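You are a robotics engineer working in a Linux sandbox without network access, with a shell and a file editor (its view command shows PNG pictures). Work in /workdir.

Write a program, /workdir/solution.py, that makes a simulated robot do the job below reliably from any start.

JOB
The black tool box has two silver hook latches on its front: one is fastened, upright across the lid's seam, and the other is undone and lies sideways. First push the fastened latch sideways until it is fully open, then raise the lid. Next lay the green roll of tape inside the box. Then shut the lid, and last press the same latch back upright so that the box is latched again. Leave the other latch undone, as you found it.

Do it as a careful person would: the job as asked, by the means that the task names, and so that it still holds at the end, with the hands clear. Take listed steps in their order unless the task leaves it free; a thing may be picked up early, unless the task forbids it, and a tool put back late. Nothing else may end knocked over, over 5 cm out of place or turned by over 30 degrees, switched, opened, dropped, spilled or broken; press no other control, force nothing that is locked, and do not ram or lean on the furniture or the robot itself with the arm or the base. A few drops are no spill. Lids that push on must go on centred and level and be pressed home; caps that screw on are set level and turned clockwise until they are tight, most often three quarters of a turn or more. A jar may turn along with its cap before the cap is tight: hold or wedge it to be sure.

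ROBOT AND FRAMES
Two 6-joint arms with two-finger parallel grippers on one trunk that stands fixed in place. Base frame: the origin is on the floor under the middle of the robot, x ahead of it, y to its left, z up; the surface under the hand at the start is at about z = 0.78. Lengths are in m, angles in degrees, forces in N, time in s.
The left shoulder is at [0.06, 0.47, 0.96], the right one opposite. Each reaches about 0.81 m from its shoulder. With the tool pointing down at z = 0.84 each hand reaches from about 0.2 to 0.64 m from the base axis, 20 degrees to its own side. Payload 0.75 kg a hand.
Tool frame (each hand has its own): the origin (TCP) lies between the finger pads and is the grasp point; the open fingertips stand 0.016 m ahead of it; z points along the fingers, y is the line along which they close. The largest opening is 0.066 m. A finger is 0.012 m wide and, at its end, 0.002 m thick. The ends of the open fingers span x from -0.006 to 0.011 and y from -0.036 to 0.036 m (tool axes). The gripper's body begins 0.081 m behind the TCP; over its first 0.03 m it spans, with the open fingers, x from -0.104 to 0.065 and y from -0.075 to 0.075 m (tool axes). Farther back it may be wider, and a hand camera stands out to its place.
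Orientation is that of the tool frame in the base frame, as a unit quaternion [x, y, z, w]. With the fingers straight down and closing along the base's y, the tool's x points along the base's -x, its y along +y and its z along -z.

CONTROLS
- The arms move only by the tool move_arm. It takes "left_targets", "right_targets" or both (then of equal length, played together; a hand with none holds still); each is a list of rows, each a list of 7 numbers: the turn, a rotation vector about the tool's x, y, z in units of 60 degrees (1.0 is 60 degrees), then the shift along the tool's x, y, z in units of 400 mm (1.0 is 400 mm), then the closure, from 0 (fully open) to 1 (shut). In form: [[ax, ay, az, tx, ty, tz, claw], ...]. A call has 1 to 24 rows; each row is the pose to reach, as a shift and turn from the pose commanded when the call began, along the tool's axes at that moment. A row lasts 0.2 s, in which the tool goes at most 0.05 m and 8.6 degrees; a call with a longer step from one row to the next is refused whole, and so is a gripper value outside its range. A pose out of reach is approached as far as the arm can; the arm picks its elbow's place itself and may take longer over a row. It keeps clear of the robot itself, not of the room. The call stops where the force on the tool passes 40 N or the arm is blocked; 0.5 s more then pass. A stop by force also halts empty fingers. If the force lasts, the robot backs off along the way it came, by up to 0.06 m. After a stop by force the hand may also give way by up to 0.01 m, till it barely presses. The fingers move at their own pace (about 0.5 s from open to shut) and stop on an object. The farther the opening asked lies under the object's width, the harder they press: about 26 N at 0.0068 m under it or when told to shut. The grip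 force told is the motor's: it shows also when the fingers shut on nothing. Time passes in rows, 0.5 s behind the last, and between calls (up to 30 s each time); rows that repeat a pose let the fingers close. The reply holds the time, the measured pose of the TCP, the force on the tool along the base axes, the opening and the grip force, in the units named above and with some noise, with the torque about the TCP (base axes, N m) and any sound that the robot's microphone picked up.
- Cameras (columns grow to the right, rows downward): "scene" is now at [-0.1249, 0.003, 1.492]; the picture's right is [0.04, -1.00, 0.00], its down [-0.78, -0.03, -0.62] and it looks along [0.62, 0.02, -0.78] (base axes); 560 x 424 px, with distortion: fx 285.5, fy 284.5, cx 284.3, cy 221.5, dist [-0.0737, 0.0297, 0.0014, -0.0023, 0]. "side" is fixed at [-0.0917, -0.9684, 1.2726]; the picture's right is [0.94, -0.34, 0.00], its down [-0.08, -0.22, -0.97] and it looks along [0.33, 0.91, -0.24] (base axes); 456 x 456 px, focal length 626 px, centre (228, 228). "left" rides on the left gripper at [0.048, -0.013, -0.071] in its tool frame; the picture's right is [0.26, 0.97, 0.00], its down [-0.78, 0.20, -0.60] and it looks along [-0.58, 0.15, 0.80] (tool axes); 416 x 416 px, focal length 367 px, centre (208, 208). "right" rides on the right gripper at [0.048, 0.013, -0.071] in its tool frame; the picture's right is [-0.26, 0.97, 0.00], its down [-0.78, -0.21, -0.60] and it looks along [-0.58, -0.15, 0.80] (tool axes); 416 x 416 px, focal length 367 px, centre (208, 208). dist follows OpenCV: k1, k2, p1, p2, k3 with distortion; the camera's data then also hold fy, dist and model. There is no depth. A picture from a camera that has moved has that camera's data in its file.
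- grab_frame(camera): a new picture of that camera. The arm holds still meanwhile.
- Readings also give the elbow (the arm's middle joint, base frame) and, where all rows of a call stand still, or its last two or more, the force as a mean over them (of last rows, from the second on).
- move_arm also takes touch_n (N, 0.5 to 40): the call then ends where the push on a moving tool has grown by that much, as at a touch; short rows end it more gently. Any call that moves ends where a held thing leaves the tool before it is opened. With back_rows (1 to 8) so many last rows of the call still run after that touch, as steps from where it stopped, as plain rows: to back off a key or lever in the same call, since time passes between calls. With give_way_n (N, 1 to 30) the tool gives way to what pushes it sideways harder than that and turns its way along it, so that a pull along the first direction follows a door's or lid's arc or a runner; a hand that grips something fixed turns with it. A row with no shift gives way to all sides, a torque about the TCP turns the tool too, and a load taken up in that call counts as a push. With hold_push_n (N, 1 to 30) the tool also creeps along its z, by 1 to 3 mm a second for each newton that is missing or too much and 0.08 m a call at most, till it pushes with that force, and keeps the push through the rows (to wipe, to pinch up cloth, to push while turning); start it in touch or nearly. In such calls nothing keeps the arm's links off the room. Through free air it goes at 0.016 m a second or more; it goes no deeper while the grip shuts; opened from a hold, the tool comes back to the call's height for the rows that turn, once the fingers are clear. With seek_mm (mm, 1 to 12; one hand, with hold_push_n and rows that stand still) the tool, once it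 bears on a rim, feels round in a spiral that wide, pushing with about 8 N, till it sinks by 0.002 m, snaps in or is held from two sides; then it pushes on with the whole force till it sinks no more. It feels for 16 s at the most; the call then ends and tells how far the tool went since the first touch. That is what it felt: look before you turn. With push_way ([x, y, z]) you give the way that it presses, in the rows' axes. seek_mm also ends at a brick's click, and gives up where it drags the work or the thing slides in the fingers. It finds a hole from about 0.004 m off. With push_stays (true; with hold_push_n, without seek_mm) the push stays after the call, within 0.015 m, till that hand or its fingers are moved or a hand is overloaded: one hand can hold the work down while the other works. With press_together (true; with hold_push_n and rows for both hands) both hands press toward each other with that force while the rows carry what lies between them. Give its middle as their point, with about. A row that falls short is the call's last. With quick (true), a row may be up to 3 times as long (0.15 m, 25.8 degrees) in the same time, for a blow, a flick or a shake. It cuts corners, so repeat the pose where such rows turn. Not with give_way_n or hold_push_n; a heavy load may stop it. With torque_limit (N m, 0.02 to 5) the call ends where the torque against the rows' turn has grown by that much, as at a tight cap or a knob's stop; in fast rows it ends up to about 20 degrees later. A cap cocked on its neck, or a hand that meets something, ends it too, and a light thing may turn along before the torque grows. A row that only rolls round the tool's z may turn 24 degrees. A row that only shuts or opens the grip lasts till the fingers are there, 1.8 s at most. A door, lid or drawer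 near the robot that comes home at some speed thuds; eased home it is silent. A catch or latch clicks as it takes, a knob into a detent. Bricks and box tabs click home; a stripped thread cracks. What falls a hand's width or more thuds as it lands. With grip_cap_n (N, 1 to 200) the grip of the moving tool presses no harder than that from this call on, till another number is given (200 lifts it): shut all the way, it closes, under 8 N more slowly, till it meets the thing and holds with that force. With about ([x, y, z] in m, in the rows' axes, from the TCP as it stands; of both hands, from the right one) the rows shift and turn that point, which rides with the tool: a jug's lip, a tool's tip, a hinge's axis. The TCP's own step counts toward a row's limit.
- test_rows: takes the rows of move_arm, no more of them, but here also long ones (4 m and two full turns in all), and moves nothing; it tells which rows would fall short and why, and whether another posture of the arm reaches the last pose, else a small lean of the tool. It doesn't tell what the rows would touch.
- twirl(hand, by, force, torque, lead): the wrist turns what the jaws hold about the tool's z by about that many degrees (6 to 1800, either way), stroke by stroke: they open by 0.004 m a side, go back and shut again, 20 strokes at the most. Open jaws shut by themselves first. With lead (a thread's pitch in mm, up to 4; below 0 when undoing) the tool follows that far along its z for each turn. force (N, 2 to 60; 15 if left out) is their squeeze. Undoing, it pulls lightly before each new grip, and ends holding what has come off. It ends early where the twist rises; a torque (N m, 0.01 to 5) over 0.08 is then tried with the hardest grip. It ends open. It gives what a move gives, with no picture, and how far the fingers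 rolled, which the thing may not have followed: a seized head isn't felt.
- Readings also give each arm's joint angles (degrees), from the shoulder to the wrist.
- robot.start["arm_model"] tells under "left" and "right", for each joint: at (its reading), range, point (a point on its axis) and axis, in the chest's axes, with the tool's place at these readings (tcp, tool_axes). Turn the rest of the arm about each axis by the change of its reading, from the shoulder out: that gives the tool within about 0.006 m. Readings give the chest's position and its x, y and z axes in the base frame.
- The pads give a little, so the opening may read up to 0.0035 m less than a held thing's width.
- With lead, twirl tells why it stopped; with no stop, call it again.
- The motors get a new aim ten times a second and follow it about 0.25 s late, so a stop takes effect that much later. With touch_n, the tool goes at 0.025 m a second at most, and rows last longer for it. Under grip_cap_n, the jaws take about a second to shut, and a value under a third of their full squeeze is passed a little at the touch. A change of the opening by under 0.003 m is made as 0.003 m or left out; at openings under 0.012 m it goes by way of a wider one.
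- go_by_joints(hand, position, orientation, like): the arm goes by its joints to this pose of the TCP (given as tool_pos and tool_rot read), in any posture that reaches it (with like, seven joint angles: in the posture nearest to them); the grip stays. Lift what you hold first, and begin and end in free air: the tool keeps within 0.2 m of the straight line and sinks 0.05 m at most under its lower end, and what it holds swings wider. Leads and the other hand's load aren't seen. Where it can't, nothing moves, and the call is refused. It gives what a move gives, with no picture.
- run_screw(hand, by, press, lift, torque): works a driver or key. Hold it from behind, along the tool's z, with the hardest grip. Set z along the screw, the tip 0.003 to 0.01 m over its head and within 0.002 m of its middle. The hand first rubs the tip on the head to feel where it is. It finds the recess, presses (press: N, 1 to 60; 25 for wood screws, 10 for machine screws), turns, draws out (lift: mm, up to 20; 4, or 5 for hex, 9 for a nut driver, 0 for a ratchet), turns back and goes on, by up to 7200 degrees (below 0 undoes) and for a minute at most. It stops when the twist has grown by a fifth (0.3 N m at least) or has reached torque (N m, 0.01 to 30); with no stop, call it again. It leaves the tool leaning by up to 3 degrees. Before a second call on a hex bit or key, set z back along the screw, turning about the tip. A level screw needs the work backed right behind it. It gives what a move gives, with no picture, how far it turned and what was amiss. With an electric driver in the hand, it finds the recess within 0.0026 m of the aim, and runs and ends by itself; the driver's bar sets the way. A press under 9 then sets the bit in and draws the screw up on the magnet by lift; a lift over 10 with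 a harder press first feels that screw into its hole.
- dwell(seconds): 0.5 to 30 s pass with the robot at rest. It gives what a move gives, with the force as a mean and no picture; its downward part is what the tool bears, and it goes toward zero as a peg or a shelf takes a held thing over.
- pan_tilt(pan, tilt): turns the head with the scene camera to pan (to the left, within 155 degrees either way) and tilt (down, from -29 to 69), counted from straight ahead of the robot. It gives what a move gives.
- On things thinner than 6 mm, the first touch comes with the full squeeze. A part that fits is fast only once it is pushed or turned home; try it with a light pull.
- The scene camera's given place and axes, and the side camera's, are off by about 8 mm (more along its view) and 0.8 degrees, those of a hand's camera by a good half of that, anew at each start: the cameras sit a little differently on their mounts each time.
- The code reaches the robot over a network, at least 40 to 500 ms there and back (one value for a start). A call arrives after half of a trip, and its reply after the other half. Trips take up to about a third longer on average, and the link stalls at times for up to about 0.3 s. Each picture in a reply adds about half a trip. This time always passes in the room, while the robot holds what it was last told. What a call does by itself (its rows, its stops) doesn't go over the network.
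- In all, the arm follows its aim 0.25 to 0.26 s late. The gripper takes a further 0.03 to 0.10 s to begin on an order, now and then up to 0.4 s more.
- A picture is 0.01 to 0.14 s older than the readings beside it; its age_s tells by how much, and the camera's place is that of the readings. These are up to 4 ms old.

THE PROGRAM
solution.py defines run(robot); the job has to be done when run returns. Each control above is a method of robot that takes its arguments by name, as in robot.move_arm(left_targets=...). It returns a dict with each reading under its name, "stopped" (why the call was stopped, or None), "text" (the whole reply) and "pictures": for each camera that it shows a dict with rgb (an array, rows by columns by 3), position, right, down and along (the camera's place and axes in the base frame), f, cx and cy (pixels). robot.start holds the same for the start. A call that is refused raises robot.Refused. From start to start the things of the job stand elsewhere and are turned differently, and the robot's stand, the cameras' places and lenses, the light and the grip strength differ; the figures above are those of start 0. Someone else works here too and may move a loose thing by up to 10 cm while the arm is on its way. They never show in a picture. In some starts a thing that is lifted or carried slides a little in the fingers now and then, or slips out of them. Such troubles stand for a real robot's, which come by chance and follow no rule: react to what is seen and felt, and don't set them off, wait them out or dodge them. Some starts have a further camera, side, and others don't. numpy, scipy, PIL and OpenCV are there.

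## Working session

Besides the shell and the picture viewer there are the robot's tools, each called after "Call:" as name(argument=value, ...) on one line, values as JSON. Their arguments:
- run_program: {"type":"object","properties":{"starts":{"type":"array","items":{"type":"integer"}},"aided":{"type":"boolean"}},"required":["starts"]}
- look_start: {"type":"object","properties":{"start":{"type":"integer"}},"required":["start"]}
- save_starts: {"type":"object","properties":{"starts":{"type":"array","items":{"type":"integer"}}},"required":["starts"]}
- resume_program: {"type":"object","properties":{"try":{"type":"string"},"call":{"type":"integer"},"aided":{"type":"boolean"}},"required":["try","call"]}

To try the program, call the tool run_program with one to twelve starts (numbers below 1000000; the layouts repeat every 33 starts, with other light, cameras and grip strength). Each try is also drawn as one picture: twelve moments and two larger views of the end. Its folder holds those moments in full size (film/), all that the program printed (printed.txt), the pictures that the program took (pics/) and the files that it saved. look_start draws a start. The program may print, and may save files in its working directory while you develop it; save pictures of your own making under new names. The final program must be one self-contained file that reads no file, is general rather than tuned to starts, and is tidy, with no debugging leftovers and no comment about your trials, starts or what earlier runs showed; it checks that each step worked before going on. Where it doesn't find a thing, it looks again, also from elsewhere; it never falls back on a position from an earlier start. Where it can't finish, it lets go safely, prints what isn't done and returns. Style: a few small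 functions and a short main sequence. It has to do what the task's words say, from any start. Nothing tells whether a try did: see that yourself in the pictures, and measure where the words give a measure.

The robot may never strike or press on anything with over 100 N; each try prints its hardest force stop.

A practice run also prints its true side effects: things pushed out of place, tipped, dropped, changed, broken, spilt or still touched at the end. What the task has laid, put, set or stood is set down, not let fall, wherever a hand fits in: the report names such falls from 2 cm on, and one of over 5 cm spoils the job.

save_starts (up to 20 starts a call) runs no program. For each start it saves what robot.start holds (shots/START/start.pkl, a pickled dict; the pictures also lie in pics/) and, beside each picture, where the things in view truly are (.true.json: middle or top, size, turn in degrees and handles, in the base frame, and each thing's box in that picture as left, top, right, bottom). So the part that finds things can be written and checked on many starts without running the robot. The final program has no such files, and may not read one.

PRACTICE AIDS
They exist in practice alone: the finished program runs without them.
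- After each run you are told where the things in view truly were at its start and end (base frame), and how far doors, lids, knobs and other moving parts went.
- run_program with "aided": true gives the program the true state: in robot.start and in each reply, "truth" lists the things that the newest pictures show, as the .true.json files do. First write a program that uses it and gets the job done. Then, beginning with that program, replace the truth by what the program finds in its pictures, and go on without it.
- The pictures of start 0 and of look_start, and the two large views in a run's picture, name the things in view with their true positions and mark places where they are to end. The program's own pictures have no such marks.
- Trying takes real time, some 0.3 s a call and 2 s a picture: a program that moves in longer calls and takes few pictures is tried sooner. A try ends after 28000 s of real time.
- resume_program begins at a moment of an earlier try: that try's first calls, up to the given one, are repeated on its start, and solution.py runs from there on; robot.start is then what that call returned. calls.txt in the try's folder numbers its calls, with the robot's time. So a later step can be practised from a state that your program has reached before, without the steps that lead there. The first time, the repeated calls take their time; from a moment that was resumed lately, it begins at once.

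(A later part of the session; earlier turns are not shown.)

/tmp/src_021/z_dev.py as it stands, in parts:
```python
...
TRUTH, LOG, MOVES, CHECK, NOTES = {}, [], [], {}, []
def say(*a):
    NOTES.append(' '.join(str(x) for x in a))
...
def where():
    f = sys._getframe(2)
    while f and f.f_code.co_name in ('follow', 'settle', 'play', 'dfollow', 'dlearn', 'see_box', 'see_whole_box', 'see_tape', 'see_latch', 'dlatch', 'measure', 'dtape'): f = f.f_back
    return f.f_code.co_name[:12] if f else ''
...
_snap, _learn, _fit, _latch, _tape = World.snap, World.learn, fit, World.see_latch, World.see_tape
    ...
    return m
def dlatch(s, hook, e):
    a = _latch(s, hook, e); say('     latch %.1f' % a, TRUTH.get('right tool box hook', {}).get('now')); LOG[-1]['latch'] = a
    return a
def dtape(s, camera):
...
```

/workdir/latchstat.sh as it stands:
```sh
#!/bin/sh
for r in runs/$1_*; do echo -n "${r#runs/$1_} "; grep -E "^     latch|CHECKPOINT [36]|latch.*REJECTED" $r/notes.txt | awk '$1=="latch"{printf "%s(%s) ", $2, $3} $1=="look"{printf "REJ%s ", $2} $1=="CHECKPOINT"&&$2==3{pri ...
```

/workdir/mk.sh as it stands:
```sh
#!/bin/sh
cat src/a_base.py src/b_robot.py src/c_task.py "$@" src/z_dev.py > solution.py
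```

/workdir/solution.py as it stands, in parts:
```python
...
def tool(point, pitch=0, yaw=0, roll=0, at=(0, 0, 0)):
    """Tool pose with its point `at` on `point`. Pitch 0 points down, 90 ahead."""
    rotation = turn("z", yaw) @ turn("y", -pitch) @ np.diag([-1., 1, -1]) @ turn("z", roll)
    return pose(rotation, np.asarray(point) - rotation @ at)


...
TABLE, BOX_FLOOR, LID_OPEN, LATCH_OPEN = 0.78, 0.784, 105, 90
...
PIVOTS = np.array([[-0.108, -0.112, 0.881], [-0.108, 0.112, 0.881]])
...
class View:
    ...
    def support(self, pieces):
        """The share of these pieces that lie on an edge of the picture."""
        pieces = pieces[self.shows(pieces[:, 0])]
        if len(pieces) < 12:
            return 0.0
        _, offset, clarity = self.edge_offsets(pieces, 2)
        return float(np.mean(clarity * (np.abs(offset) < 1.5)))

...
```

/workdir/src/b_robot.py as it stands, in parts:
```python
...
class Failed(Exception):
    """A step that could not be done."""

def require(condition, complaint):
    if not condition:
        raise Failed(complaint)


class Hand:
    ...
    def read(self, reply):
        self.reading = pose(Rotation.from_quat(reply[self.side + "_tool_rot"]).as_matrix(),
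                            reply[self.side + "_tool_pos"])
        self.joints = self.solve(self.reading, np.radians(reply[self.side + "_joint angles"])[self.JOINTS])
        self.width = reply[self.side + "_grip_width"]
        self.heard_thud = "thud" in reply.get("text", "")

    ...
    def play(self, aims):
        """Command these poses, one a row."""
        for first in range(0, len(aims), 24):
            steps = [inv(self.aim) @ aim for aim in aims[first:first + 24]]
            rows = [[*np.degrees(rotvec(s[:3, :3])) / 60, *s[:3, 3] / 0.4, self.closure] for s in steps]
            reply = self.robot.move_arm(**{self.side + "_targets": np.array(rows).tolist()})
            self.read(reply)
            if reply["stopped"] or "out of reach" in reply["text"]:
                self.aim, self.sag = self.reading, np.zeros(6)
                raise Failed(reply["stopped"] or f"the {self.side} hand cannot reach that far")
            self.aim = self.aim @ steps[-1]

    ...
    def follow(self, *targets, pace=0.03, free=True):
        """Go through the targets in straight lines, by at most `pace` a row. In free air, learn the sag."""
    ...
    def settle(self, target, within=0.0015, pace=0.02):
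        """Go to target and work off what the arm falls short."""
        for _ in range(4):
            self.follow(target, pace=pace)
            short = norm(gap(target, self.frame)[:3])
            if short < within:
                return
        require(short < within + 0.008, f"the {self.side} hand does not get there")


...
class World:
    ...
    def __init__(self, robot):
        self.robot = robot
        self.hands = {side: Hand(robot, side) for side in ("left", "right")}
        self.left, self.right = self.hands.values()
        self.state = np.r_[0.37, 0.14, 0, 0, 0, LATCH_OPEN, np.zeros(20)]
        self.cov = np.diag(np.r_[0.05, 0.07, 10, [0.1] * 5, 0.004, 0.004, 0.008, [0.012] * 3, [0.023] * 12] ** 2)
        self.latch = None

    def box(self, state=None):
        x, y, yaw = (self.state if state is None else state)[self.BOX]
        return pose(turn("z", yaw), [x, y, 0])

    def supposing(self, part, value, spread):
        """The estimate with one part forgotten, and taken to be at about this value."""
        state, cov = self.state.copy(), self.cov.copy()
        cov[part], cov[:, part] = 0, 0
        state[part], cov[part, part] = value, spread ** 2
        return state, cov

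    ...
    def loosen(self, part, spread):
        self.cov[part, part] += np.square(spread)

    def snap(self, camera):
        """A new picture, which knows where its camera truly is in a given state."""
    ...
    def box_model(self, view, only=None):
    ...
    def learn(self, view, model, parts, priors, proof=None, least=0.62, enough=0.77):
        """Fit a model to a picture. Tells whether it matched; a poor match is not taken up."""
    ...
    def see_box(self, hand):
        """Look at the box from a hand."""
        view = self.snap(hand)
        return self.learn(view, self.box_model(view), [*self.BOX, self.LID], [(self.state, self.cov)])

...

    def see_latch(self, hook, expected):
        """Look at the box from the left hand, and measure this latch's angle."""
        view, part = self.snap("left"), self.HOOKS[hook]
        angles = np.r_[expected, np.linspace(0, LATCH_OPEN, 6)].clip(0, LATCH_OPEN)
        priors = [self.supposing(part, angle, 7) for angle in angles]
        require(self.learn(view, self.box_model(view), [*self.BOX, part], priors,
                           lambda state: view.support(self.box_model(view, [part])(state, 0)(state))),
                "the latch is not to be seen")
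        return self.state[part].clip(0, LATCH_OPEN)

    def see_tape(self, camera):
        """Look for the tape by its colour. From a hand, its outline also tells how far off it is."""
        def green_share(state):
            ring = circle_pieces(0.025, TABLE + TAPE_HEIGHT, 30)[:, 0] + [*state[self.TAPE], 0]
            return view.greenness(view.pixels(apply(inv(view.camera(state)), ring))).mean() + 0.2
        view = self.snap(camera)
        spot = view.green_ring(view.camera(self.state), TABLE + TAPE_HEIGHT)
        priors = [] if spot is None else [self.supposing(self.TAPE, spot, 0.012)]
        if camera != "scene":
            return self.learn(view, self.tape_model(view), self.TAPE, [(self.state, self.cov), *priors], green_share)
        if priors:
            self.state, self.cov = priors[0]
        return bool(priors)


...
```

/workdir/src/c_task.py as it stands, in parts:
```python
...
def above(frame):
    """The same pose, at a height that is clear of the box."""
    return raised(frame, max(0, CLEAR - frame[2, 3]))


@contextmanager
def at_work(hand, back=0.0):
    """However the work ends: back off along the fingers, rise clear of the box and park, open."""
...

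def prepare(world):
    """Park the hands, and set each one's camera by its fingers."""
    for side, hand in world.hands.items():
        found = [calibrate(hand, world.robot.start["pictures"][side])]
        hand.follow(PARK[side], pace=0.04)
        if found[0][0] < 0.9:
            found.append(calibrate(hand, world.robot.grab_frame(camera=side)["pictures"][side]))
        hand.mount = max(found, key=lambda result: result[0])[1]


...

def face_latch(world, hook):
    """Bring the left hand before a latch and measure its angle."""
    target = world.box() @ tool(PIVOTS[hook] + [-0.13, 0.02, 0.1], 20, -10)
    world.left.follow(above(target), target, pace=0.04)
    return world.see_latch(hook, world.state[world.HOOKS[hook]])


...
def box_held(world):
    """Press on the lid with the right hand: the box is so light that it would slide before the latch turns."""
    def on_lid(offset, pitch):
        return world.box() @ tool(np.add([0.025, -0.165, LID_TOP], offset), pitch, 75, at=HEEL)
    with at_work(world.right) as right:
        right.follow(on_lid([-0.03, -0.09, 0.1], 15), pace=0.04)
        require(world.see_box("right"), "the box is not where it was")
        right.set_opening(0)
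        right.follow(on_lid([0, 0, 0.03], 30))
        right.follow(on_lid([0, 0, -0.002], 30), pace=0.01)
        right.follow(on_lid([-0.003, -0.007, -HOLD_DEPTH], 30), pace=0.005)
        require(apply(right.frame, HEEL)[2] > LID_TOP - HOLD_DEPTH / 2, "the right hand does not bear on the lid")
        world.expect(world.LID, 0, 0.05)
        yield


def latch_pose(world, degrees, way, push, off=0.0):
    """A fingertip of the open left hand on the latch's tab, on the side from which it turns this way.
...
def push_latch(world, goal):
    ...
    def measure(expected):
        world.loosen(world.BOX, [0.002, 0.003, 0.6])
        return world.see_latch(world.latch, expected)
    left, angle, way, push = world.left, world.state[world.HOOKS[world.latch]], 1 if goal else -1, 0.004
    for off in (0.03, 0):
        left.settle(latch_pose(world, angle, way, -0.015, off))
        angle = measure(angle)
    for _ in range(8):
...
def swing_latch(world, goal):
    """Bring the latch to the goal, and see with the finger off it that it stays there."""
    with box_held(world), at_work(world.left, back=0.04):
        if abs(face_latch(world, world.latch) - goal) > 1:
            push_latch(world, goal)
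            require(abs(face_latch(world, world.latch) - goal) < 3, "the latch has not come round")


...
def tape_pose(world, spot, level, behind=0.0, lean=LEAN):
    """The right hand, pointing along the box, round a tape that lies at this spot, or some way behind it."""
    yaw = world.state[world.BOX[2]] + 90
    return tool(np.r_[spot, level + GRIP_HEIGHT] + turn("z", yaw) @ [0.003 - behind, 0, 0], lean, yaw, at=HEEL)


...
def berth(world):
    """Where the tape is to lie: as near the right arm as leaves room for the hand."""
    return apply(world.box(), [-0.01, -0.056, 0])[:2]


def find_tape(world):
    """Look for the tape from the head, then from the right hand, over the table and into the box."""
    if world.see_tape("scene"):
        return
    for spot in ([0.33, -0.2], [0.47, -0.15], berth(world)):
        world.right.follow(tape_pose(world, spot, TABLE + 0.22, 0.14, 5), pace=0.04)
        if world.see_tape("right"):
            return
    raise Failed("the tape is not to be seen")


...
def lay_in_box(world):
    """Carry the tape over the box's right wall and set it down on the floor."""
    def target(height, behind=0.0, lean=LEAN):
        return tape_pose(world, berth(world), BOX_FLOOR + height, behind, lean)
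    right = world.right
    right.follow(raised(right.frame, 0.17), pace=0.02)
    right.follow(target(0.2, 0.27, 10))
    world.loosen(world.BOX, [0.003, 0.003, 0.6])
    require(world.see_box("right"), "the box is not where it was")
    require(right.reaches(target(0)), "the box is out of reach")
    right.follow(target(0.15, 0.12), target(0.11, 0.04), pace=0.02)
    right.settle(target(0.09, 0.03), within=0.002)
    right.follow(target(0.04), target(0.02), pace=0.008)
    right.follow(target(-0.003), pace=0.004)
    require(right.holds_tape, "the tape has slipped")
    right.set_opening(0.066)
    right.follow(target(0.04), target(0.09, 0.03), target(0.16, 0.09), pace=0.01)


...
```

```bash
cd /workdir; python3 - <<'EOF'
def sub(f,a,b):
    s=open(f).read(); assert s.count(a)==1,(f,a,s.count(a)); open(f,'w').write(s.replace(a,b))
B,C='src/b_robot.py','src/c_task.py'
sub(B,'''def require(condition''','''class OutOfReach(Failed):
    """A move that the arm could follow only in part."""


def require(condition''')
sub(B,'''                raise Failed(reply["stopped"] or f"the {self.side} hand cannot reach that far")
''','''                require(not reply["stopped"], reply["stopped"])
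                raise OutOfReach(f"the {self.side} hand cannot reach that far")
''')
sub(B,'''            self.follow(target, pace=pace)
            short''','''            with suppress(OutOfReach):
                self.follow(target, pace=pace)
            short''')
sub(B,'''        self.latch = None

''','''        self.latch = 0

    @property
    def latch_angle(self):
        return self.state[self.HOOKS[self.latch]].clip(0, LATCH_OPEN)

''')
a=open(B).read(); i=a.index('    def see_latch'); j=a.index('    def see_tape')
open(B,'w').write(a[:i]+'''    def see_latch(self, expected):
        """Look at the box from the left hand, and measure the latch's angle. The hook itself has to match."""
        def hook_agrees(state):
            return view.support(self.box_model(view, [part])(state, 0)(state)) - 0.001 * abs(state[part] - expected)
        view, part = self.snap("left"), self.HOOKS[self.latch]
        angles = np.r_[expected, np.linspace(0, LATCH_OPEN, 6)].clip(0, LATCH_OPEN)
        priors = [self.supposing(part, angle, 7) for angle in angles]
        return self.learn(view, self.box_model(view), [*self.BOX, part], priors, hook_agrees)

'''+a[j:])
sub(C,'''def prepare(world):''','''def look_for(thing, hand, viewpoints, see):
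    """Look from one viewpoint after another until the thing is seen."""
    for target in viewpoints:
        hand.follow(above(target), target)
        if see():
            return
    raise Failed(f"{thing} is not to be seen")


def prepare(world):''')
a=open(C).read(); i=a.index('def face_latch'); j=a.index('@contextmanager\ndef box_held')
open(C,'w').write(a[:i]+'''def face_latch(world):
    """Bring the left hand before the latch and measure its angle."""
    viewpoints = [world.box() @ tool(PIVOTS[world.latch] + offset, pitch, -10)
                  for offset, pitch in (([-0.13, 0.02, 0.1], 20), ([-0.09, -0.01, 0.07], 28))]
    look_for("the latch", world.left, viewpoints, lambda: world.see_latch(world.latch_angle))
    return world.latch_angle


def find_fastened_latch(world):
    with at_work(world.left):
        for world.latch in (0, 1):
            if face_latch(world) < LATCH_OPEN / 2:
                return
    raise Failed("no latch is fastened")


'''+a[j:])
sub(C,'''        right.follow(on_lid([-0.03, -0.09, 0.1], 15), pace=0.04)
        require(world.see_box("right"), "the box is not where it was")
''','''        viewpoints = on_lid([-0.03, -0.09, 0.1], 15), on_lid([-0.08, -0.14, 0.12], 15)
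        look_for("the box", right, viewpoints, lambda: world.see_box("right"))
''')
sub(C,'''        return world.see_latch(world.latch, expected)
    left, angle, way, push = world.left, world.state[world.HOOKS[world.latch]], 1 if goal else -1, 0.004
    for off in (0.03, 0):
        left.settle(latch_pose(world, angle, way, -0.015, off))
''','''        require(world.see_latch(expected), "the latch is not to be seen")
        return world.latch_angle
    left, angle, way, push = world.left, world.latch_angle, 1 if goal else -1, 0.004
    for off, within in ((0.03, 0.004), (0, 0.0015)):
        left.settle(latch_pose(world, angle, way, -0.015 if goal else -0.007, off), within)
''')
sub(C,'if abs(face_latch(world, world.latch) - goal) > 1','if abs(face_latch(world) - goal) > 1')
sub(C,'require(abs(face_latch(world, world.latch) - goal) < 3','require(abs(face_latch(world) - goal) < 3')
sub(C,'''    if world.see_tape("scene"):
        return
    for spot in ([0.33, -0.2], [0.47, -0.15], berth(world)):
        world.right.follow(tape_pose(world, spot, TABLE + 0.22, 0.14, 5), pace=0.04)
        if world.see_tape("right"):
            return
    raise Failed("the tape is not to be seen")
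''','''    if not world.see_tape("scene"):
        spots = [0.33, -0.2], [0.47, -0.15], berth(world)
        viewpoints = [tape_pose(world, spot, TABLE + 0.22, 0.14, 5) for spot in spots]
        look_for("the tape", world.right, viewpoints, lambda: world.see_tape("right"))
''')
sub(C,'''    right.follow(target(0.2, 0.27, 10))
    world.loosen(world.BOX, [0.003, 0.003, 0.6])
    require(world.see_box("right"), "the box is not where it was")
''','''    world.loosen(world.BOX, [0.003, 0.003, 0.6])
    look_for("the box", right, (target(0.2, 0.27, 10), target(0.24, 0.22, 5)), lambda: world.see_box("right"))
''')
Z='src/z_dev.py'
sub(Z,'''def dlatch(s, hook, e):
    a = _latch(s, hook, e); say('     latch %.1f' % a, TRUTH.get('right tool box hook', {}).get('now')); LOG[-1]['latch'] = a
    return a''','''def dlatch(s, e):
    ok = _latch(s, e); a = s.latch_angle
    if ok: say('     latch %.1f' % a, TRUTH.get('right tool box hook', {}).get('now')); LOG[-1]['latch'] = a
    return ok''')
sub(Z,"'measure', 'dtape')","'measure', 'dtape', '<lambda>', 'look_for')")
EOF
cat > /tmp/second.py <<'EOF'

_look_for = look_for
def look_for(thing, hand, viewpoints, see):
    calls = []
    def see2():
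        calls.append(1)
        return len(calls) > 1 and see()
    return _look_for(thing, hand, viewpoints, see2)
EOF
./mk.sh /tmp/second.py; python3 -m pyflakes solution.py 2>&1 | head; awk 'length>120{print FILENAME": "FNR": "length}' src/[abc]*.py
```

```text
python3.13: No module named pyflakes
```

Call:
run_program(starts=[21,5,3,26,22,19], aided=true)

```text
start 21: the program ran to its end; ended at 497 s after 236 calls; force stops 0; side effects: none; picture: runs/025_start21/film.png
truly, at the start (base frame, m): right tool box hook middle [0.213, 0.041, 0.905], turned to 0.0 degrees (shut 0.0, open 90.0); tool box lid middle [0.325, 0.156, 0.947], turned to -0.0 degrees (shut 0.0, open 105.0); insulating tape middle [0.455, -0.256, 0.789], turned 57.0 degrees; left tool box hook middle [0.219, 0.247, 0.875], turned to 90.0 degrees (shut 0.0, open 90.0); tool box middle [0.327, 0.156, 0.841], turned -92.0 degrees; steel parts dish middle [0.57, 0.23, 0.801], turned -90.0 degrees; tin of nuts middle [0.535, 0.35, 0.8], turned -90.0 degrees; spare heating element middle [0.578, 0.059, 0.793], turned 60.0 degrees; stick of solder middle [0.59, 0.12, 0.782], turned -84.0 degrees
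truly, at the end (base frame, m): right tool box hook middle [0.211, 0.044, 0.905], turned to 0.0 degrees (shut 0.0, open 90.0); tool box lid middle [0.326, 0.157, 0.947], turned to -0.0 degrees (shut 0.0, open 105.0); insulating tape middle [0.321, 0.103, 0.793], turned 56.0 degrees; left tool box hook middle [0.222, 0.25, 0.875], turned to 90.0 degrees (shut 0.0, open 90.0); tool box middle [0.328, 0.157, 0.841], turned -93.0 degrees
truly, parts that move: right tool box hook turns from 0 (shut) to 90 (open) degrees: 0 at the start, 0 to 90 on the way, 0 at the end; tool box lid turns from 0 (shut) to 105 (open) degrees: -0 at the start, -0 to 105 on the way, -0 at the end; left tool box hook turns from 0 (shut) to 90 (open) degrees: 90 at the start, 90 to 90 on the way, 90 at the end; amplifier treble knob turns from -135 (shut) to 135 (open) degrees: -0 at the start, -0 to -0 on the way, -0 at the end; amplifier bass knob turns from -135 (shut) to 135 (open) degrees: -0 at the start, -0 to -0 on the way, -0 at the end; amplifier volume knob turns from -135 (shut) to 135 (open) degrees: -0 at the start, -0 to -0 on the way, -0 at the end; test bulb switch turns from -11 (shut) to 11 (open) degrees: -11 at the start, -11 to -11 on the way, -11 at the end
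swing_latch, try 1: the latch has not come round
swing_latch, try 2: the latch has not come round
Done: the tape is in the box, and the box is shut and latched.
calls 236 time 497.2 low matches [(88, np.float64(0.72)), (128, 0.69), (130, 0.53), (173, 0.7), (179, 0.69), (181, 0.68), (211, np.float64(0.7))]

start 5: the program ran to its end; ended at 367 s after 179 calls; force stops 0; side effects: none; picture: runs/025_start5/film.png
truly, at the start (base frame, m): right tool box hook middle [0.212, -0.01, 0.905], turned to 0.0 degrees (shut 0.0, open 90.0); tool box lid middle [0.312, 0.116, 0.947], turned to -0.0 degrees (shut 0.0, open 105.0); insulating tape middle [0.363, -0.242, 0.789], turned 112.0 degrees; left tool box hook middle [0.197, 0.195, 0.875], turned to 90.0 degrees (shut 0.0, open 90.0); tool box middle [0.314, 0.116, 0.841], turned -86.0 degrees; soldering iron rest middle [0.569, -0.03, 0.8], turned -90.0 degrees
truly, at the end (base frame, m): right tool box hook middle [0.211, -0.007, 0.905], turned to 0.0 degrees (shut 0.0, open 90.0); tool box lid middle [0.313, 0.117, 0.947], turned to -0.0 degrees (shut 0.0, open 105.0); insulating tape middle [0.303, 0.068, 0.793], turned 113.0 degrees; left tool box hook middle [0.199, 0.198, 0.875], turned to 90.0 degrees (shut 0.0, open 90.0); tool box middle [0.314, 0.117, 0.841], turned -87.0 degrees; tin of nuts middle [0.535, 0.4, 0.8], turned -90.0 degrees
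truly, parts that move: right tool box hook turns from 0 (shut) to 90 (open) degrees: 0 at the start, 0 to 90 on the way, 0 at the end; tool box lid turns from 0 (shut) to 105 (open) degrees: -0 at the start, -0 to 105 on the way, -0 at the end; left tool box hook turns from 0 (shut) to 90 (open) degrees: 90 at the start, 90 to 90 on the way, 90 at the end; amplifier treble knob turns from -135 (shut) to 135 (open) degrees: -0 at the start, -0 to -0 on the way, -0 at the end; amplifier bass knob turns from -135 (shut) to 135 (open) degrees: -0 at the start, -0 to -0 on the way, -0 at the end; amplifier volume knob turns from -135 (shut) to 135 (open) degrees: -0 at the start, -0 to -0 on the way, -0 at the end; test bulb switch turns from -11 (shut) to 11 (open) degrees: -11 at the start, -11 to -11 on the way, -11 at the end
Done: the tape is in the box, and the box is shut and latched.
calls 179 time 366.5 low matches [(72, 0.61), (124, 0.64)]

start 3: the program ran to its end; ended at 321 s after 180 calls; force stops 0; side effects: none; picture: runs/025_start3/film.png
truly, at the start (base frame, m): right tool box hook middle [0.206, 0.065, 0.905], turned to 0.0 degrees (shut 0.0, open 90.0); tool box lid middle [0.332, 0.165, 0.947], turned to -0.0 degrees (shut 0.0, open 105.0); insulating tape middle [0.283, -0.157, 0.789], turned 148.0 degrees; left tool box hook middle [0.238, 0.269, 0.874], turned to 90.0 degrees (shut 0.0, open 90.0); tool box middle [0.334, 0.165, 0.841], turned -99.0 degrees; tin of nuts middle [0.535, 0.35, 0.8], turned -90.0 degrees; steel parts dish middle [0.57, 0.23, 0.801], turned -90.0 degrees; soldering iron rest middle [0.569, -0.08, 0.8], turned -90.0 degrees; spare heating element middle [0.578, 0.059, 0.793], turned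 60.0 degrees; new pointed soldering bit middle [0.586, 0.0, 0.783], turned -90.0 degrees
truly, at the end (base frame, m): right tool box hook middle [0.207, 0.07, 0.905], turned to 0.0 degrees (shut 0.0, open 90.0); tool box lid middle [0.336, 0.167, 0.947], turned to -0.0 degrees (shut 0.0, open 105.0); insulating tape middle [0.32, 0.113, 0.793], turned 148.0 degrees; left tool box hook middle [0.244, 0.273, 0.874], turned to 90.0 degrees (shut 0.0, open 90.0); tool box middle [0.337, 0.167, 0.841], turned -100.0 degrees; tin of nuts middle [0.535, 0.35, 0.8], turned -90.0 degrees
truly, parts that move: right tool box hook turns from 0 (shut) to 90 (open) degrees: 0 at the start, 0 to 90 on the way, 0 at the end; tool box lid turns from 0 (shut) to 105 (open) degrees: -0 at the start, -0 to 105 on the way, -0 at the end; left tool box hook turns from 0 (shut) to 90 (open) degrees: 90 at the start, 90 to 90 on the way, 90 at the end; amplifier bass knob turns from -135 (shut) to 135 (open) degrees: -0 at the start, -0 to -0 on the way, -0 at the end; amplifier treble knob turns from -135 (shut) to 135 (open) degrees: -0 at the start, -0 to -0 on the way, -0 at the end; amplifier volume knob turns from -135 (shut) to 135 (open) degrees: -0 at the start, -0 to -0 on the way, -0 at the end; test bulb switch turns from -11 (shut) to 11 (open) degrees: -11 at the start, -11 to -11 on the way, -11 at the end
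Done: the tape is in the box, and the box is shut and latched.
calls 180 time 320.9 low matches [(28, np.float64(0.71)), (68, 0.66), (70, 0.58), (120, 0.67), (124, 0.71), (126, 0.67), (128, 0.66)]

start 26: the program ran to its end; ended at 304 s after 179 calls; force stops 0; side effects: none; picture: runs/025_start26/film.png
truly, at the start (base frame, m): right tool box hook middle [0.329, 0.032, 0.905], turned to 0.0 degrees (shut 0.0, open 90.0); tool box lid middle [0.438, 0.15, 0.947], turned to -0.0 degrees (shut 0.0, open 105.0); insulating tape middle [0.423, -0.126, 0.789], turned -7.0 degrees; left tool box hook middle [0.329, 0.238, 0.875], turned to 90.0 degrees (shut 0.0, open 90.0); tool box middle [0.44, 0.15, 0.841], turned -90.0 degrees; tin of nuts middle [0.585, 0.4, 0.8], turned -90.0 degrees
truly, at the end (base frame, m): right tool box hook middle [0.328, 0.033, 0.905], turned to 0.0 degrees (shut 0.0, open 90.0); tool box lid middle [0.438, 0.151, 0.947], turned to -0.0 degrees (shut 0.0, open 105.0); insulating tape middle [0.434, 0.099, 0.793], turned -10.0 degrees; left tool box hook middle [0.33, 0.239, 0.875], turned to 90.0 degrees (shut 0.0, open 90.0); tool box middle [0.44, 0.151, 0.841], turned -91.0 degrees
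truly, parts that move: right tool box hook turns from 0 (shut) to 90 (open) degrees: 0 at the start, 0 to 90 on the way, 0 at the end; tool box lid turns from 0 (shut) to 105 (open) degrees: -0 at the start, -0 to 105 on the way, -0 at the end; left tool box hook turns from 0 (shut) to 90 (open) degrees: 90 at the start, 90 to 90 on the way, 90 at the end; amplifier treble knob turns from -135 (shut) to 135 (open) degrees: -0 at the start, -0 to -0 on the way, -0 at the end; amplifier bass knob turns from -135 (shut) to 135 (open) degrees: -0 at the start, -0 to -0 on the way, -0 at the end; amplifier volume knob turns from -135 (shut) to 135 (open) degrees: -0 at the start, -0 to -0 on the way, -0 at the end; test bulb switch turns from -11 (shut) to 11 (open) degrees: -11 at the start, -11 to -11 on the way, -11 at the end
Done: the tape is in the box, and the box is shut and latched.
calls 179 time 304.2 low matches [(67, 0.71), (69, 0.63)]

start 22: the program ran to its end; ended at 303 s after 174 calls; force stops 0; side effects: none; picture: runs/025_start22/film.png
truly, at the start (base frame, m): right tool box hook middle [0.239, 0.097, 0.905], turned to 0.0 degrees (shut 0.0, open 90.0); tool box lid middle [0.337, 0.224, 0.947], turned to -0.0 degrees (shut 0.0, open 105.0); insulating tape middle [0.255, -0.066, 0.789], turned 53.0 degrees; left tool box hook middle [0.221, 0.302, 0.875], turned to 90.0 degrees (shut 0.0, open 90.0); tool box middle [0.339, 0.224, 0.841], turned -85.0 degrees
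truly, at the end (base frame, m): right tool box hook middle [0.236, 0.099, 0.905], turned to 0.0 degrees (shut 0.0, open 90.0); tool box lid middle [0.338, 0.224, 0.947], turned to -0.0 degrees (shut 0.0, open 105.0); insulating tape middle [0.329, 0.171, 0.793], turned 51.0 degrees; left tool box hook middle [0.223, 0.305, 0.875], turned to 90.0 degrees (shut 0.0, open 90.0); tool box middle [0.339, 0.224, 0.841], turned -86.0 degrees
truly, parts that move: right tool box hook turns from 0 (shut) to 90 (open) degrees: 0 at the start, 0 to 90 on the way, 0 at the end; tool box lid turns from 0 (shut) to 105 (open) degrees: -0 at the start, -0 to 105 on the way, -0 at the end; left tool box hook turns from 0 (shut) to 90 (open) degrees: 90 at the start, 90 to 90 on the way, 90 at the end; amplifier treble knob turns from -135 (shut) to 135 (open) degrees: -0 at the start, -0 to -0 on the way, -0 at the end; amplifier bass knob turns from -135 (shut) to 135 (open) degrees: -0 at the start, -0 to -0 on the way, -0 at the end; amplifier volume knob turns from -135 (shut) to 135 (open) degrees: -0 at the start, -0 to -0 on the way, -0 at the end; test bulb switch turns from -11 (shut) to 11 (open) degrees: -11 at the start, -11 to -11 on the way, -11 at the end
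Done: the tape is in the box, and the box is shut and latched.
calls 174 time 303.3 low matches [(68, 0.7), (70, 0.56), (72, 0.71)]

start 19: the program ran to its end; ended at 349 s after 184 calls; force stops 0; side effects: none; picture: runs/025_start19/film.png
truly, at the start (base frame, m): right tool box hook middle [0.218, -0.041, 0.905], turned to 0.0 degrees (shut 0.0, open 90.0); tool box lid middle [0.343, 0.06, 0.947], turned to -0.0 degrees (shut 0.0, open 105.0); insulating tape middle [0.377, -0.223, 0.789], turned 94.0 degrees; left tool box hook middle [0.248, 0.163, 0.875], turned to 90.0 degrees (shut 0.0, open 90.0); tool box middle [0.345, 0.06, 0.841], turned -98.0 degrees
truly, at the end (base frame, m): right tool box hook middle [0.219, -0.038, 0.905], turned to 0.0 degrees (shut 0.0, open 90.0); tool box lid middle [0.345, 0.062, 0.947], turned to -0.0 degrees (shut 0.0, open 105.0); insulating tape middle [0.331, 0.01, 0.793], turned 94.0 degrees; left tool box hook middle [0.252, 0.165, 0.875], turned to 90.0 degrees (shut 0.0, open 90.0); tin of nuts middle [0.535, 0.35, 0.8], turned -90.0 degrees; tool box middle [0.347, 0.061, 0.841], turned -99.0 degrees
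truly, parts that move: right tool box hook turns from 0 (shut) to 90 (open) degrees: 0 at the start, 0 to 90 on the way, 0 at the end; tool box lid turns from 0 (shut) to 105 (open) degrees: -0 at the start, -0 to 105 on the way, -0 at the end; left tool box hook turns from 0 (shut) to 90 (open) degrees: 90 at the start, 90 to 90 on the way, 90 at the end; amplifier treble knob turns from -135 (shut) to 135 (open) degrees: -0 at the start, -0 to -0 on the way, -0 at the end; amplifier bass knob turns from -135 (shut) to 135 (open) degrees: -0 at the start, -0 to -0 on the way, -0 at the end; amplifier volume knob turns from -135 (shut) to 135 (open) degrees: -0 at the start, -0 to -0 on the way, -0 at the end; test bulb switch turns from -11 (shut) to 11 (open) degrees: -11 at the start, -11 to -11 on the way, -11 at the end
Done: the tape is in the box, and the box is shut and latched.
calls 184 time 349.0 low matches [(34, np.float64(0.69)), (68, 0.61), (70, 0.59), (125, 0.59), (127, 0.65)]
```

```bash
cd /workdir; ./latchstat.sh 025; sed -n '/CHECKPOINT 2/,/CHECKPOINT 3/p' runs/025_start21/notes.txt | cut -c1-200 | grep -vE "at_work|box_held" | head -70
```

```text
start19 0.7(0.0) 0.4(0.0) 0.0(0.0) 0.1(0.0) 26.9(27.4) 55.9(56.6) 79.7(79.1) 90.0(90.0) 90.0(90.0) 
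      | 90.0(90.0) 90.0(90.0) 90.0(90.0) 78.6(78.5) 47.3(47.1) 12.6(12.3) 0.3(-0.0) 0.0(0.0) 
start21 0.2(0.0) 0.0(0.0) 0.0(0.0) 0.0(0.0) 28.4(29.7) 54.4(56.0) 81.1(82.1) 89.9(90.0) 87.0(90.0) 88.9(90.0) 90.0(90.0) 89.3(90.0) 87.0(90.0) 88.1(90.0) 90.0(90.0) 90.0(90.0) 87.8(90.0) 
      | 88.1(90.0) 90.0(90.0) 90.0(90.0) 65.8(65.9) 33.6(33.4) 6.8(6.6) 0.6(-0.0) 0.0(0.0) 
start22 0.0(0.0) 0.2(0.0) 0.0(0.0) 0.0(0.0) 26.9(26.9) 55.8(55.9) 84.1(83.5) 90.0(90.0) 90.0(90.0) 
      | 90.0(90.0) 90.0(90.0) 90.0(90.0) 69.6(69.5) 38.5(38.3) 7.8(7.6) 0.4(-0.0) 0.0(0.0) 
start26 0.6(0.0) 0.2(0.0) 0.0(0.0) 0.0(0.0) 29.8(30.0) 58.5(59.0) 86.3(85.8) 89.0(90.0) 90.0(90.0) 
      | 90.0(90.0) 90.0(90.0) 90.0(90.0) 67.6(67.0) 38.8(39.0) 6.5(6.3) 0.6(-0.0) 0.0(0.0) 
start3 0.0(0.0) 0.6(0.0) 0.2(0.0) 0.4(0.0) 26.7(26.7) 52.9(53.7) 79.6(79.2) 90.0(90.0) 89.9(90.0) 
      | 89.9(90.0) 90.0(90.0) 90.0(90.0) 68.2(68.1) 36.3(35.8) 7.0(6.9) 0.2(-0.0) 0.1(0.0) 
start5 0.3(0.0) 0.0(0.0) 0.0(0.0) 0.0(0.0) 26.7(26.9) 51.1(51.4) 74.3(74.8) 90.0(90.0) 90.0(90.0) 
      | 90.0(90.0) 90.0(90.0) 90.0(90.0) 67.1(67.5) 35.5(35.0) 6.2(5.7) 0.4(-0.0) 0.0(0.0) 
CHECKPOINT 2 10
  look 12 survey scene match 0.96  shift  [-0.5] [325.3 161.6  -0.8] [0. 0.] 0.8s T h 0.0 l -0.0 b [0.327, 0.156] -92.0 t [0.455, -0.256, 0.789] 0
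  look 15 see2 right match 0.97  shift [-5.2 14.8  6.1] [-0.1] [324.6 161.4  -1.2] [0. 0.] 0.9s T h 0.0 l -0.0 b [0.327, 0.156] -92.0 t [0.455, -0.256, 0.789] 0
move 20 face_latch left err [-0.2 -1.5 -4.6] F [-0.1 -1.3  5.8] w 65.9 lead [-0.4  0.5  0.1  0.5 -0.2 -0.5] T h 0.0 l -0.0 b [0.327, 0.156] -92.0 t [0.455, -0.256, 0.789] 0
move 21 face_latch left err [ 2.3  1.  -1.3] F [-1.6 -2.5  6. ] w 65.9 lead [-0.4  0.3  0.2  0.4 -0.4 -0.6] T h 0.0 l -0.0 b [0.327, 0.156] -92.0 t [0.455, -0.256, 0.789] 0
  look 22 see2 left match 0.81  shift [-4.9  2.2  4.3] [0.] [324.  160.8  -1. ] [0. 0.] 1.0s T h 0.0 l -0.0 b [0.327, 0.156] -92.0 t [0.455, -0.256, 0.789] 0
     latch 0.0 0.0
move 23 push_latch left err [1.  1.1 2.1] F [ 0.3 -1.6  6.1] w 65.9 lead [ 0.1  0.7  0.   0.3 -0.4 -0.1] T h 0.0 l -0.0 b [0.327, 0.156] -92.0 t [0.455, -0.256, 0.789] 0
  look 24 push_latch left match 0.77  shift [-3.9 -3.5  1.5] [0.] [324.5 162.   -1. ] [0. 0.] 0.8s T h 0.0 l -0.0 b [0.327, 0.156] -92.0 t [0.455, -0.256, 0.789] 0
     latch 0.0 0.0
move 25 push_latch left err [ 0.5 -1.3 -0. ] F [ -2.5 -14.3  -1.9] w 65.9 lead [-0.3 -1.5  0.5  0.5 -0.9 -0.5] T h 0.0 l -0.0 b [0.327, 0.156] -92.0 t [0.455, -0.256, 0.789] 0
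  look 26 push_latch left match 0.75  shift [ 0.7 -0.2 -1.4] [0.] [324.9 162.   -1.3] [0. 0.] 9.5s T h 0.0 l -0.0 b [0.327, 0.156] -92.0 t [0.455, -0.256, 0.789] 0
     latch 0.0 0.0
move 27 push_latch left err [ 1.9  2.5 -1.4] F [-1.2 20.3  3.7] w 65.9 lead [-0.1  0.3 -0.5  0.7 -1.2 -0.4] T h 29.2 l -0.0 b [0.327, 0.156] -92.0 t [0.455, -0.256, 0.789] 0
  look 28 push_latch left match 0.83  shift [-0.1  0.2 -0.5] [0.] [324.8 161.7  -1.2] [0. 0.] 0.8s T h 29.7 l -0.0 b [0.327, 0.156] -92.0 t [0.455, -0.256, 0.789] 0
     latch 28.4 29.7
move 29 push_latch left err [2.8 0.7 2.6] F [-2.  16.5  5.9] w 65.9 lead [-0.   0.8 -0.6  0.8 -0.6  0. ] T h 56.0 l -0.0 b [0.327, 0.156] -92.0 t [0.455, -0.256, 0.789] 0
  look 30 push_latch left match 0.81  shift [-0.5  0.1 -0.5] [0.] [324.9 161.7  -1.1] [0. 0.] 0.8s T h 56.0 l -0.0 b [0.327, 0.156] -92.0 t [0.455, -0.256, 0.789] 0
     latch 54.4 56.0
move 31 push_latch left err [ 1.8 -1.3  3.3] F [ 0.2 -1.8  9.3] w 65.9 lead [ 0.2  0.7  0.3  1.2 -0.5 -0.1] T h 82.0 l -0.0 b [0.327, 0.156] -92.0 t [0.455, -0.256, 0.789] 0
  look 32 push_latch left match 0.76  shift [-1.  -0.  -0.1] [0.] [325.5 161.3  -1.1] [0. 0.] 5.8s T h 82.1 l -0.0 b [0.327, 0.156] -92.0 t [0.455, -0.256, 0.789] 0
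     latch 81.1 82.1
move 33 push_latch left err [ 0.4 -4.4  8.5] F [-1.2 -8.8 13.5] w 65.9 lead [-0.1  0.8  0.8  1.9 -0.9  0.6] T h 90.0 l -0.0 b [0.327, 0.156] -92.0 t [0.455, -0.256, 0.789] 0
  look 34 push_latch left match 0.81  shift [ 0.2 -0.1 -0.6] [0.] [325.6 161.5  -1.2] [0. 0.] 0.6s T h 90.0 l -0.0 b [0.327, 0.156] -92.0 t [0.455, -0.256, 0.789] 0
     latch 89.9 90.0
move 35 push_latch left err [ 1.2  1.3 -7. ] F [  0.2   0.4 -10. ] w 65.9 lead [-0.1 -2.1 -0.6  0.8  0.2 -0.6] T h 90.0 l -0.0 b [0.327, 0.156] -92.0 t [0.455, -0.256, 0.789] 0
move 36 push_latch left err [ 1.2  1.1 -4.9] F [ 1.4 -0.6 -8.8] w 65.9 lead [ 0.2 -2.  -0.4  0.8 -0.2 -0.1] T h 90.0 l -0.0 b [0.327, 0.156] -92.0 t [0.455, -0.256, 0.789] 0
move 37 face_latch left err [-3.3  0.8  5.6] F [-0.9 -1.4  5.2] w 65.9 lead [-0.4  0.6  0.4  0.7 -0.9 -0.5] T h 90.0 l -0.0 b [0.327, 0.156] -92.0 t [0.455, -0.256, 0.789] 0
move 38 face_latch left err [ 3.4 -2.2 -0.3] F [-0.7 -1.6  5.6] w 65.9 lead [-0.2  0.1  1.1  0.5 -1.1  0.1] T h 90.0 l -0.0 b [0.327, 0.156] -92.0 t [0.455, -0.256, 0.789] 0
  look 39 see2 left match 0.73  shift [1.6 1.5 0.2] [0.] [325.9 161.7  -1.3] [0. 0.] 6.3s T h 90.0 l -0.0 b [0.327, 0.156] -92.0 t [0.455, -0.256, 0.789] 0
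     latch 87.0 90.0
  look 48 survey scene match 0.94  shift  [-0.2] [321.8 161.4  -1. ] [0. 0.] 1.7s T h 90.0 l -0.0 b [0.327, 0.156] -92.0 t [0.455, -0.256, 0.789] 0
  look 51 see2 right match 0.98  shift [-0.9  0.1 -1. ] [-0.1] [321.9 162.   -0.8] [0. 0.] 1.5s T h 90.0 l -0.0 b [0.327, 0.156] -92.0 t [0.455, -0.256, 0.789] 0
move 56 face_latch left err [-2.9 -2.3 -4.6] F [-1.1  0.   6.3] w 65.9 lead [-0.2  0.3  0.2  0.7 -0.2 -0.4] T h 90.0 l -0.0 b [0.327, 0.156] -92.0 t [0.455, -0.256, 0.789] 0
move 57 face_latch left err [ 1.4  0.5 -0.5] F [-2.4 -1.4  6.3] w 65.9 lead [-0.3  0.5 -0.1  0.6  0.2 -0.7] T h 90.0 l -0.0 b [0.327, 0.156] -92.0 t [0.455, -0.256, 0.789] 0
  look 58 see2 left match 0.79  shift [-5.2 -0.2  0.4] [0.] [322.9 161.7  -1. ] [0. 0.] 0.9s T h 90.0 l -0.0 b [0.327, 0.156] -92.0 t [0.455, -0.256, 0.789] 0
     latch 88.9 90.0
move 59 push_latch left err [0.8 1.8 2.5] F [ 1.3 17.5  1.3] w 65.9 lead [ 0.1  0.5 -0.5  0.3 -0.3  0. ] T h 90.0 l -0.0 b [0.327, 0.156] -92.0 t [0.455, -0.256, 0.789] 0
  look 60 push_latch left match 0.77  shift [ 1.9 -1.2 -0.6] [0.] [322.1 162.2  -1.1] [0. 0.] 5.0s T h 90.0 l -0.0 b [0.327, 0.156] -92.0 t [0.455, -0.256, 0.789] 0
     latch 90.0 90.0
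move 61 push_latch left err [ 1.3 -1.2 -4.2] F [ -0.9 -17.9  -3.2] w 65.9 lead [-0.1 -1.8  0.3  0.5 -0.4 -0.4] T h 90.0 l -0.0 b [0.327, 0.156] -92.0 t [0.455, -0.256, 0.789] 0
move 62 push_latch left err [-0.8  1.8 -2.5] F [  1.8 -16.4  -6.1] w 65.9 lead [ 0.2 -2.   0.2  0.6 -0.  -0.2] T h 90.0 l -0.0 b [0.327, 0.156] -92.0 t [0.455, -0.256, 0.789] 0
move 63 push_latch left err [-0.2 -0.8 -0.5] F [-0.4 -1.7 -7.7] w 65.9 lead [-0.2 -2.1 -0.4  0.3 -0.5 -0.2] T h 90.0 l -0.0 b [0.327, 0.156] -92.0 t [0.455, -0.256, 0.789] 0
  look 64 push_latch left match 0.79  shift [ 0.8  0.1 -0.7] [0.] [322.1 162.1  -1.2] [0. 0.] 4.1s T h 90.0 l -0.0 b [0.327, 0.156] -92.0 t [0.455, -0.256, 0.789] 0
     latch 89.3 90.0
move 65 push_latch left err [1.7 0.2 2.9] F [-1.7 -4.8  3.7] w 65.9 lead [-0.1  0.1  0.1  0.8 -0.3 -0.4] T h 90.0 l -0.0 b [0.327, 0.156] -92.0 t [0.455, -0.256, 0.789] 0
move 66 push_latch left err [0.5 0.4 3.1] F [ 2.1 13.3  0.3] w 65.9 lead [ 0.1  0.1 -0.7  1.2  0.1 -0.5] T h 90.0 l -0.0 b [0.327, 0.156] -92.0 t [0.455, -0.256, 0.789] 0
move 67 face_latch left err [-4.2 -3.4  3.4] F [-1.3 -1.4  7.2] w 65.9 lead [-0.4  0.2  0.6  0.7 -0.3 -0.1] T h 90.0 l -0.0 b [0.327, 0.156] -92.0 t [0.455, -0.256, 0.789] 0
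move 68 face_latch left err [ 4.1  2.2 -0.1] F [-1.2 -1.3  6.8] w 65.9 lead [-0.1  0.3  0.6  0.3 -0.6  0.3] T h 90.0 l -0.0 b [0.327, 0.156] -92.0 t [0.455, -0.256, 0.789] 0
  look 69 see2 left match 0.73  shift [-0.7  0.4  0.6] [0.] [322.1 161.9  -1.2] [0. 0.] 5.6s T h 90.0 l -0.0 b [0.327, 0.156] -92.0 t [0.455, -0.256, 0.789] 0
     latch 87.0 90.0
  look 78 survey scene match 0.93  shift  [-0.2] [322.4 161.4  -0.9] [0. 0.] 0.6s T h 90.0 l -0.0 b [0.327, 0.156] -92.0 t [0.455, -0.256, 0.789] 0
  look 81 see2 right match 0.97  shift [-0.3 -0.1  0.1] [-0.2] [322.4 161.7  -0.9] [0. 0.] 0.7s T h 90.0 l -0.0 b [0.327, 0.156] -92.0 t [0.455, -0.256, 0.789] 0
move 86 face_latch left err [ 1.1 -4.1 -1.1] F [-0.2 -0.9  6.5] w 65.9 lead [-0.   0.4  0.6  0.5 -0.6  0.1] T h 90.0 l -0.0 b [0.327, 0.156] -92.0 t [0.455, -0.256, 0.789] 0
move 87 face_latch left err [ 1.6  0.2 -1.9] F [-0.5 -1.5  6.2] w 65.9 lead [-0.2  0.4  0.1  0.8  0.  -0.4] T h 90.0 l -0.0 b [0.327, 0.156] -92.0 t [0.455, -0.256, 0.789] 0
  look 88 see2 left match 0.72  shift [-0.6 -0.6  0.1] [0.] [322.7 161.7  -1. ] [0. 0.] 6.4s T h 90.0 l -0.0 b [0.327, 0.156] -92.0 t [0.455, -0.256, 0.789] 0
     latch 88.1 90.0
move 89 push_latch left err [0.9 1.1 0.9] F [ 2.5 15.5  0.6] w 65.9 lead [ 0.2  0.3 -0.4  0.5 -0.1 -0.1] T h 90.0 l -0.0 b [0.327, 0.156] -92.0 t [0.455, -0.256, 0.789] 0
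  look 90 push_latch left match 0.75  shift [ 2.4 -1.1 -0.6] [0.] [322.1 162.2  -1.2] [0. 0.] 5.4s T h 90.0 l -0.0 b [0.327, 0.156] -92.0 t [0.455, -0.256, 0.789] 0
     latch 90.0 90.0
move 91 push_latch left err [ 0.   0.  -4.6] F [ -1.6 -17.3  -3.5] w 65.9 lead [-0.1 -2.1  0.7  0.4 -0.7 -0.3] T h 90.0 l -0.0 b [0.327, 0.156] -92.0 t [0.455, -0.256, 0.789] 0
move 92 push_latch left err [-0.1 -0.3 -0.2] F [ -0.1 -18.9  -4.2] w 65.9 lead [-0.1 -2.1  0.7  0.3 -0.6  0.1] T h 90.0 l -0.0 b [0.327, 0.156] -92.0 t [0.455, -0.256, 0.789] 0
  look 93 push_latch left match 0.75  shift [ 0.7  0.4 -0.4] [0.] [321.7 162.1  -1.1] [0. 0.] 6.5s T h 90.0 l -0.0 b [0.327, 0.156] -92.0 t [0.455, -0.256, 0.789] 0
     latch 90.0 90.0
move 94 push_latch left err [-0.6 -0.2  4.7] F [-0.8 -2.4  5. ] w 65.9 lead [ 0.1  0.3  0.5  0.5 -0.8 -0.5] T h 90.0 l -0.0 b [0.327, 0.156] -92.0 t [0.455, -0.256, 0.789] 0
move 95 push_latch left err [0.1 0.5 4.1] F [ 1.8 15.5  1.6] w 65.9 lead [ 0.3  0.4 -0.5  0.7 -0.  -0.1] T h 90.0 l -0.0 b [0.327, 0.156] -92.0 t [0.455, -0.256, 0.789] 0
move 96 face_latch left err [-1.7 -2.1  1.7] F [-1.1 -0.7  5.9] w 65.9 lead [-0.1  0.3  0.7  0.7 -0.6 -0.3] T h 90.0 l -0.0 b [0.327, 0.156] -92.0 t [0.455, -0.256, 0.789] 0
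move 97 face_latch left err [1.4 2.1 0.2] F [-0.5 -1.8  6.6] w 65.9 lead [-0.2  0.5  0.5  0.3 -0.8  0.1] T h 90.0 l -0.0 b [0.327, 0.156] -92.0 t [0.455, -0.256, 0.789] 0
  look 98 see2 left match 0.78  shift [-1.7  0.3  0.8] [0.] [321.7 161.9  -1.1] [0. 0.] 5.6s T h 90.0 l -0.0 b [0.327, 0.156] -92.0 t [0.455, -0.256, 0.789] 0
     latch 87.8 90.0
```

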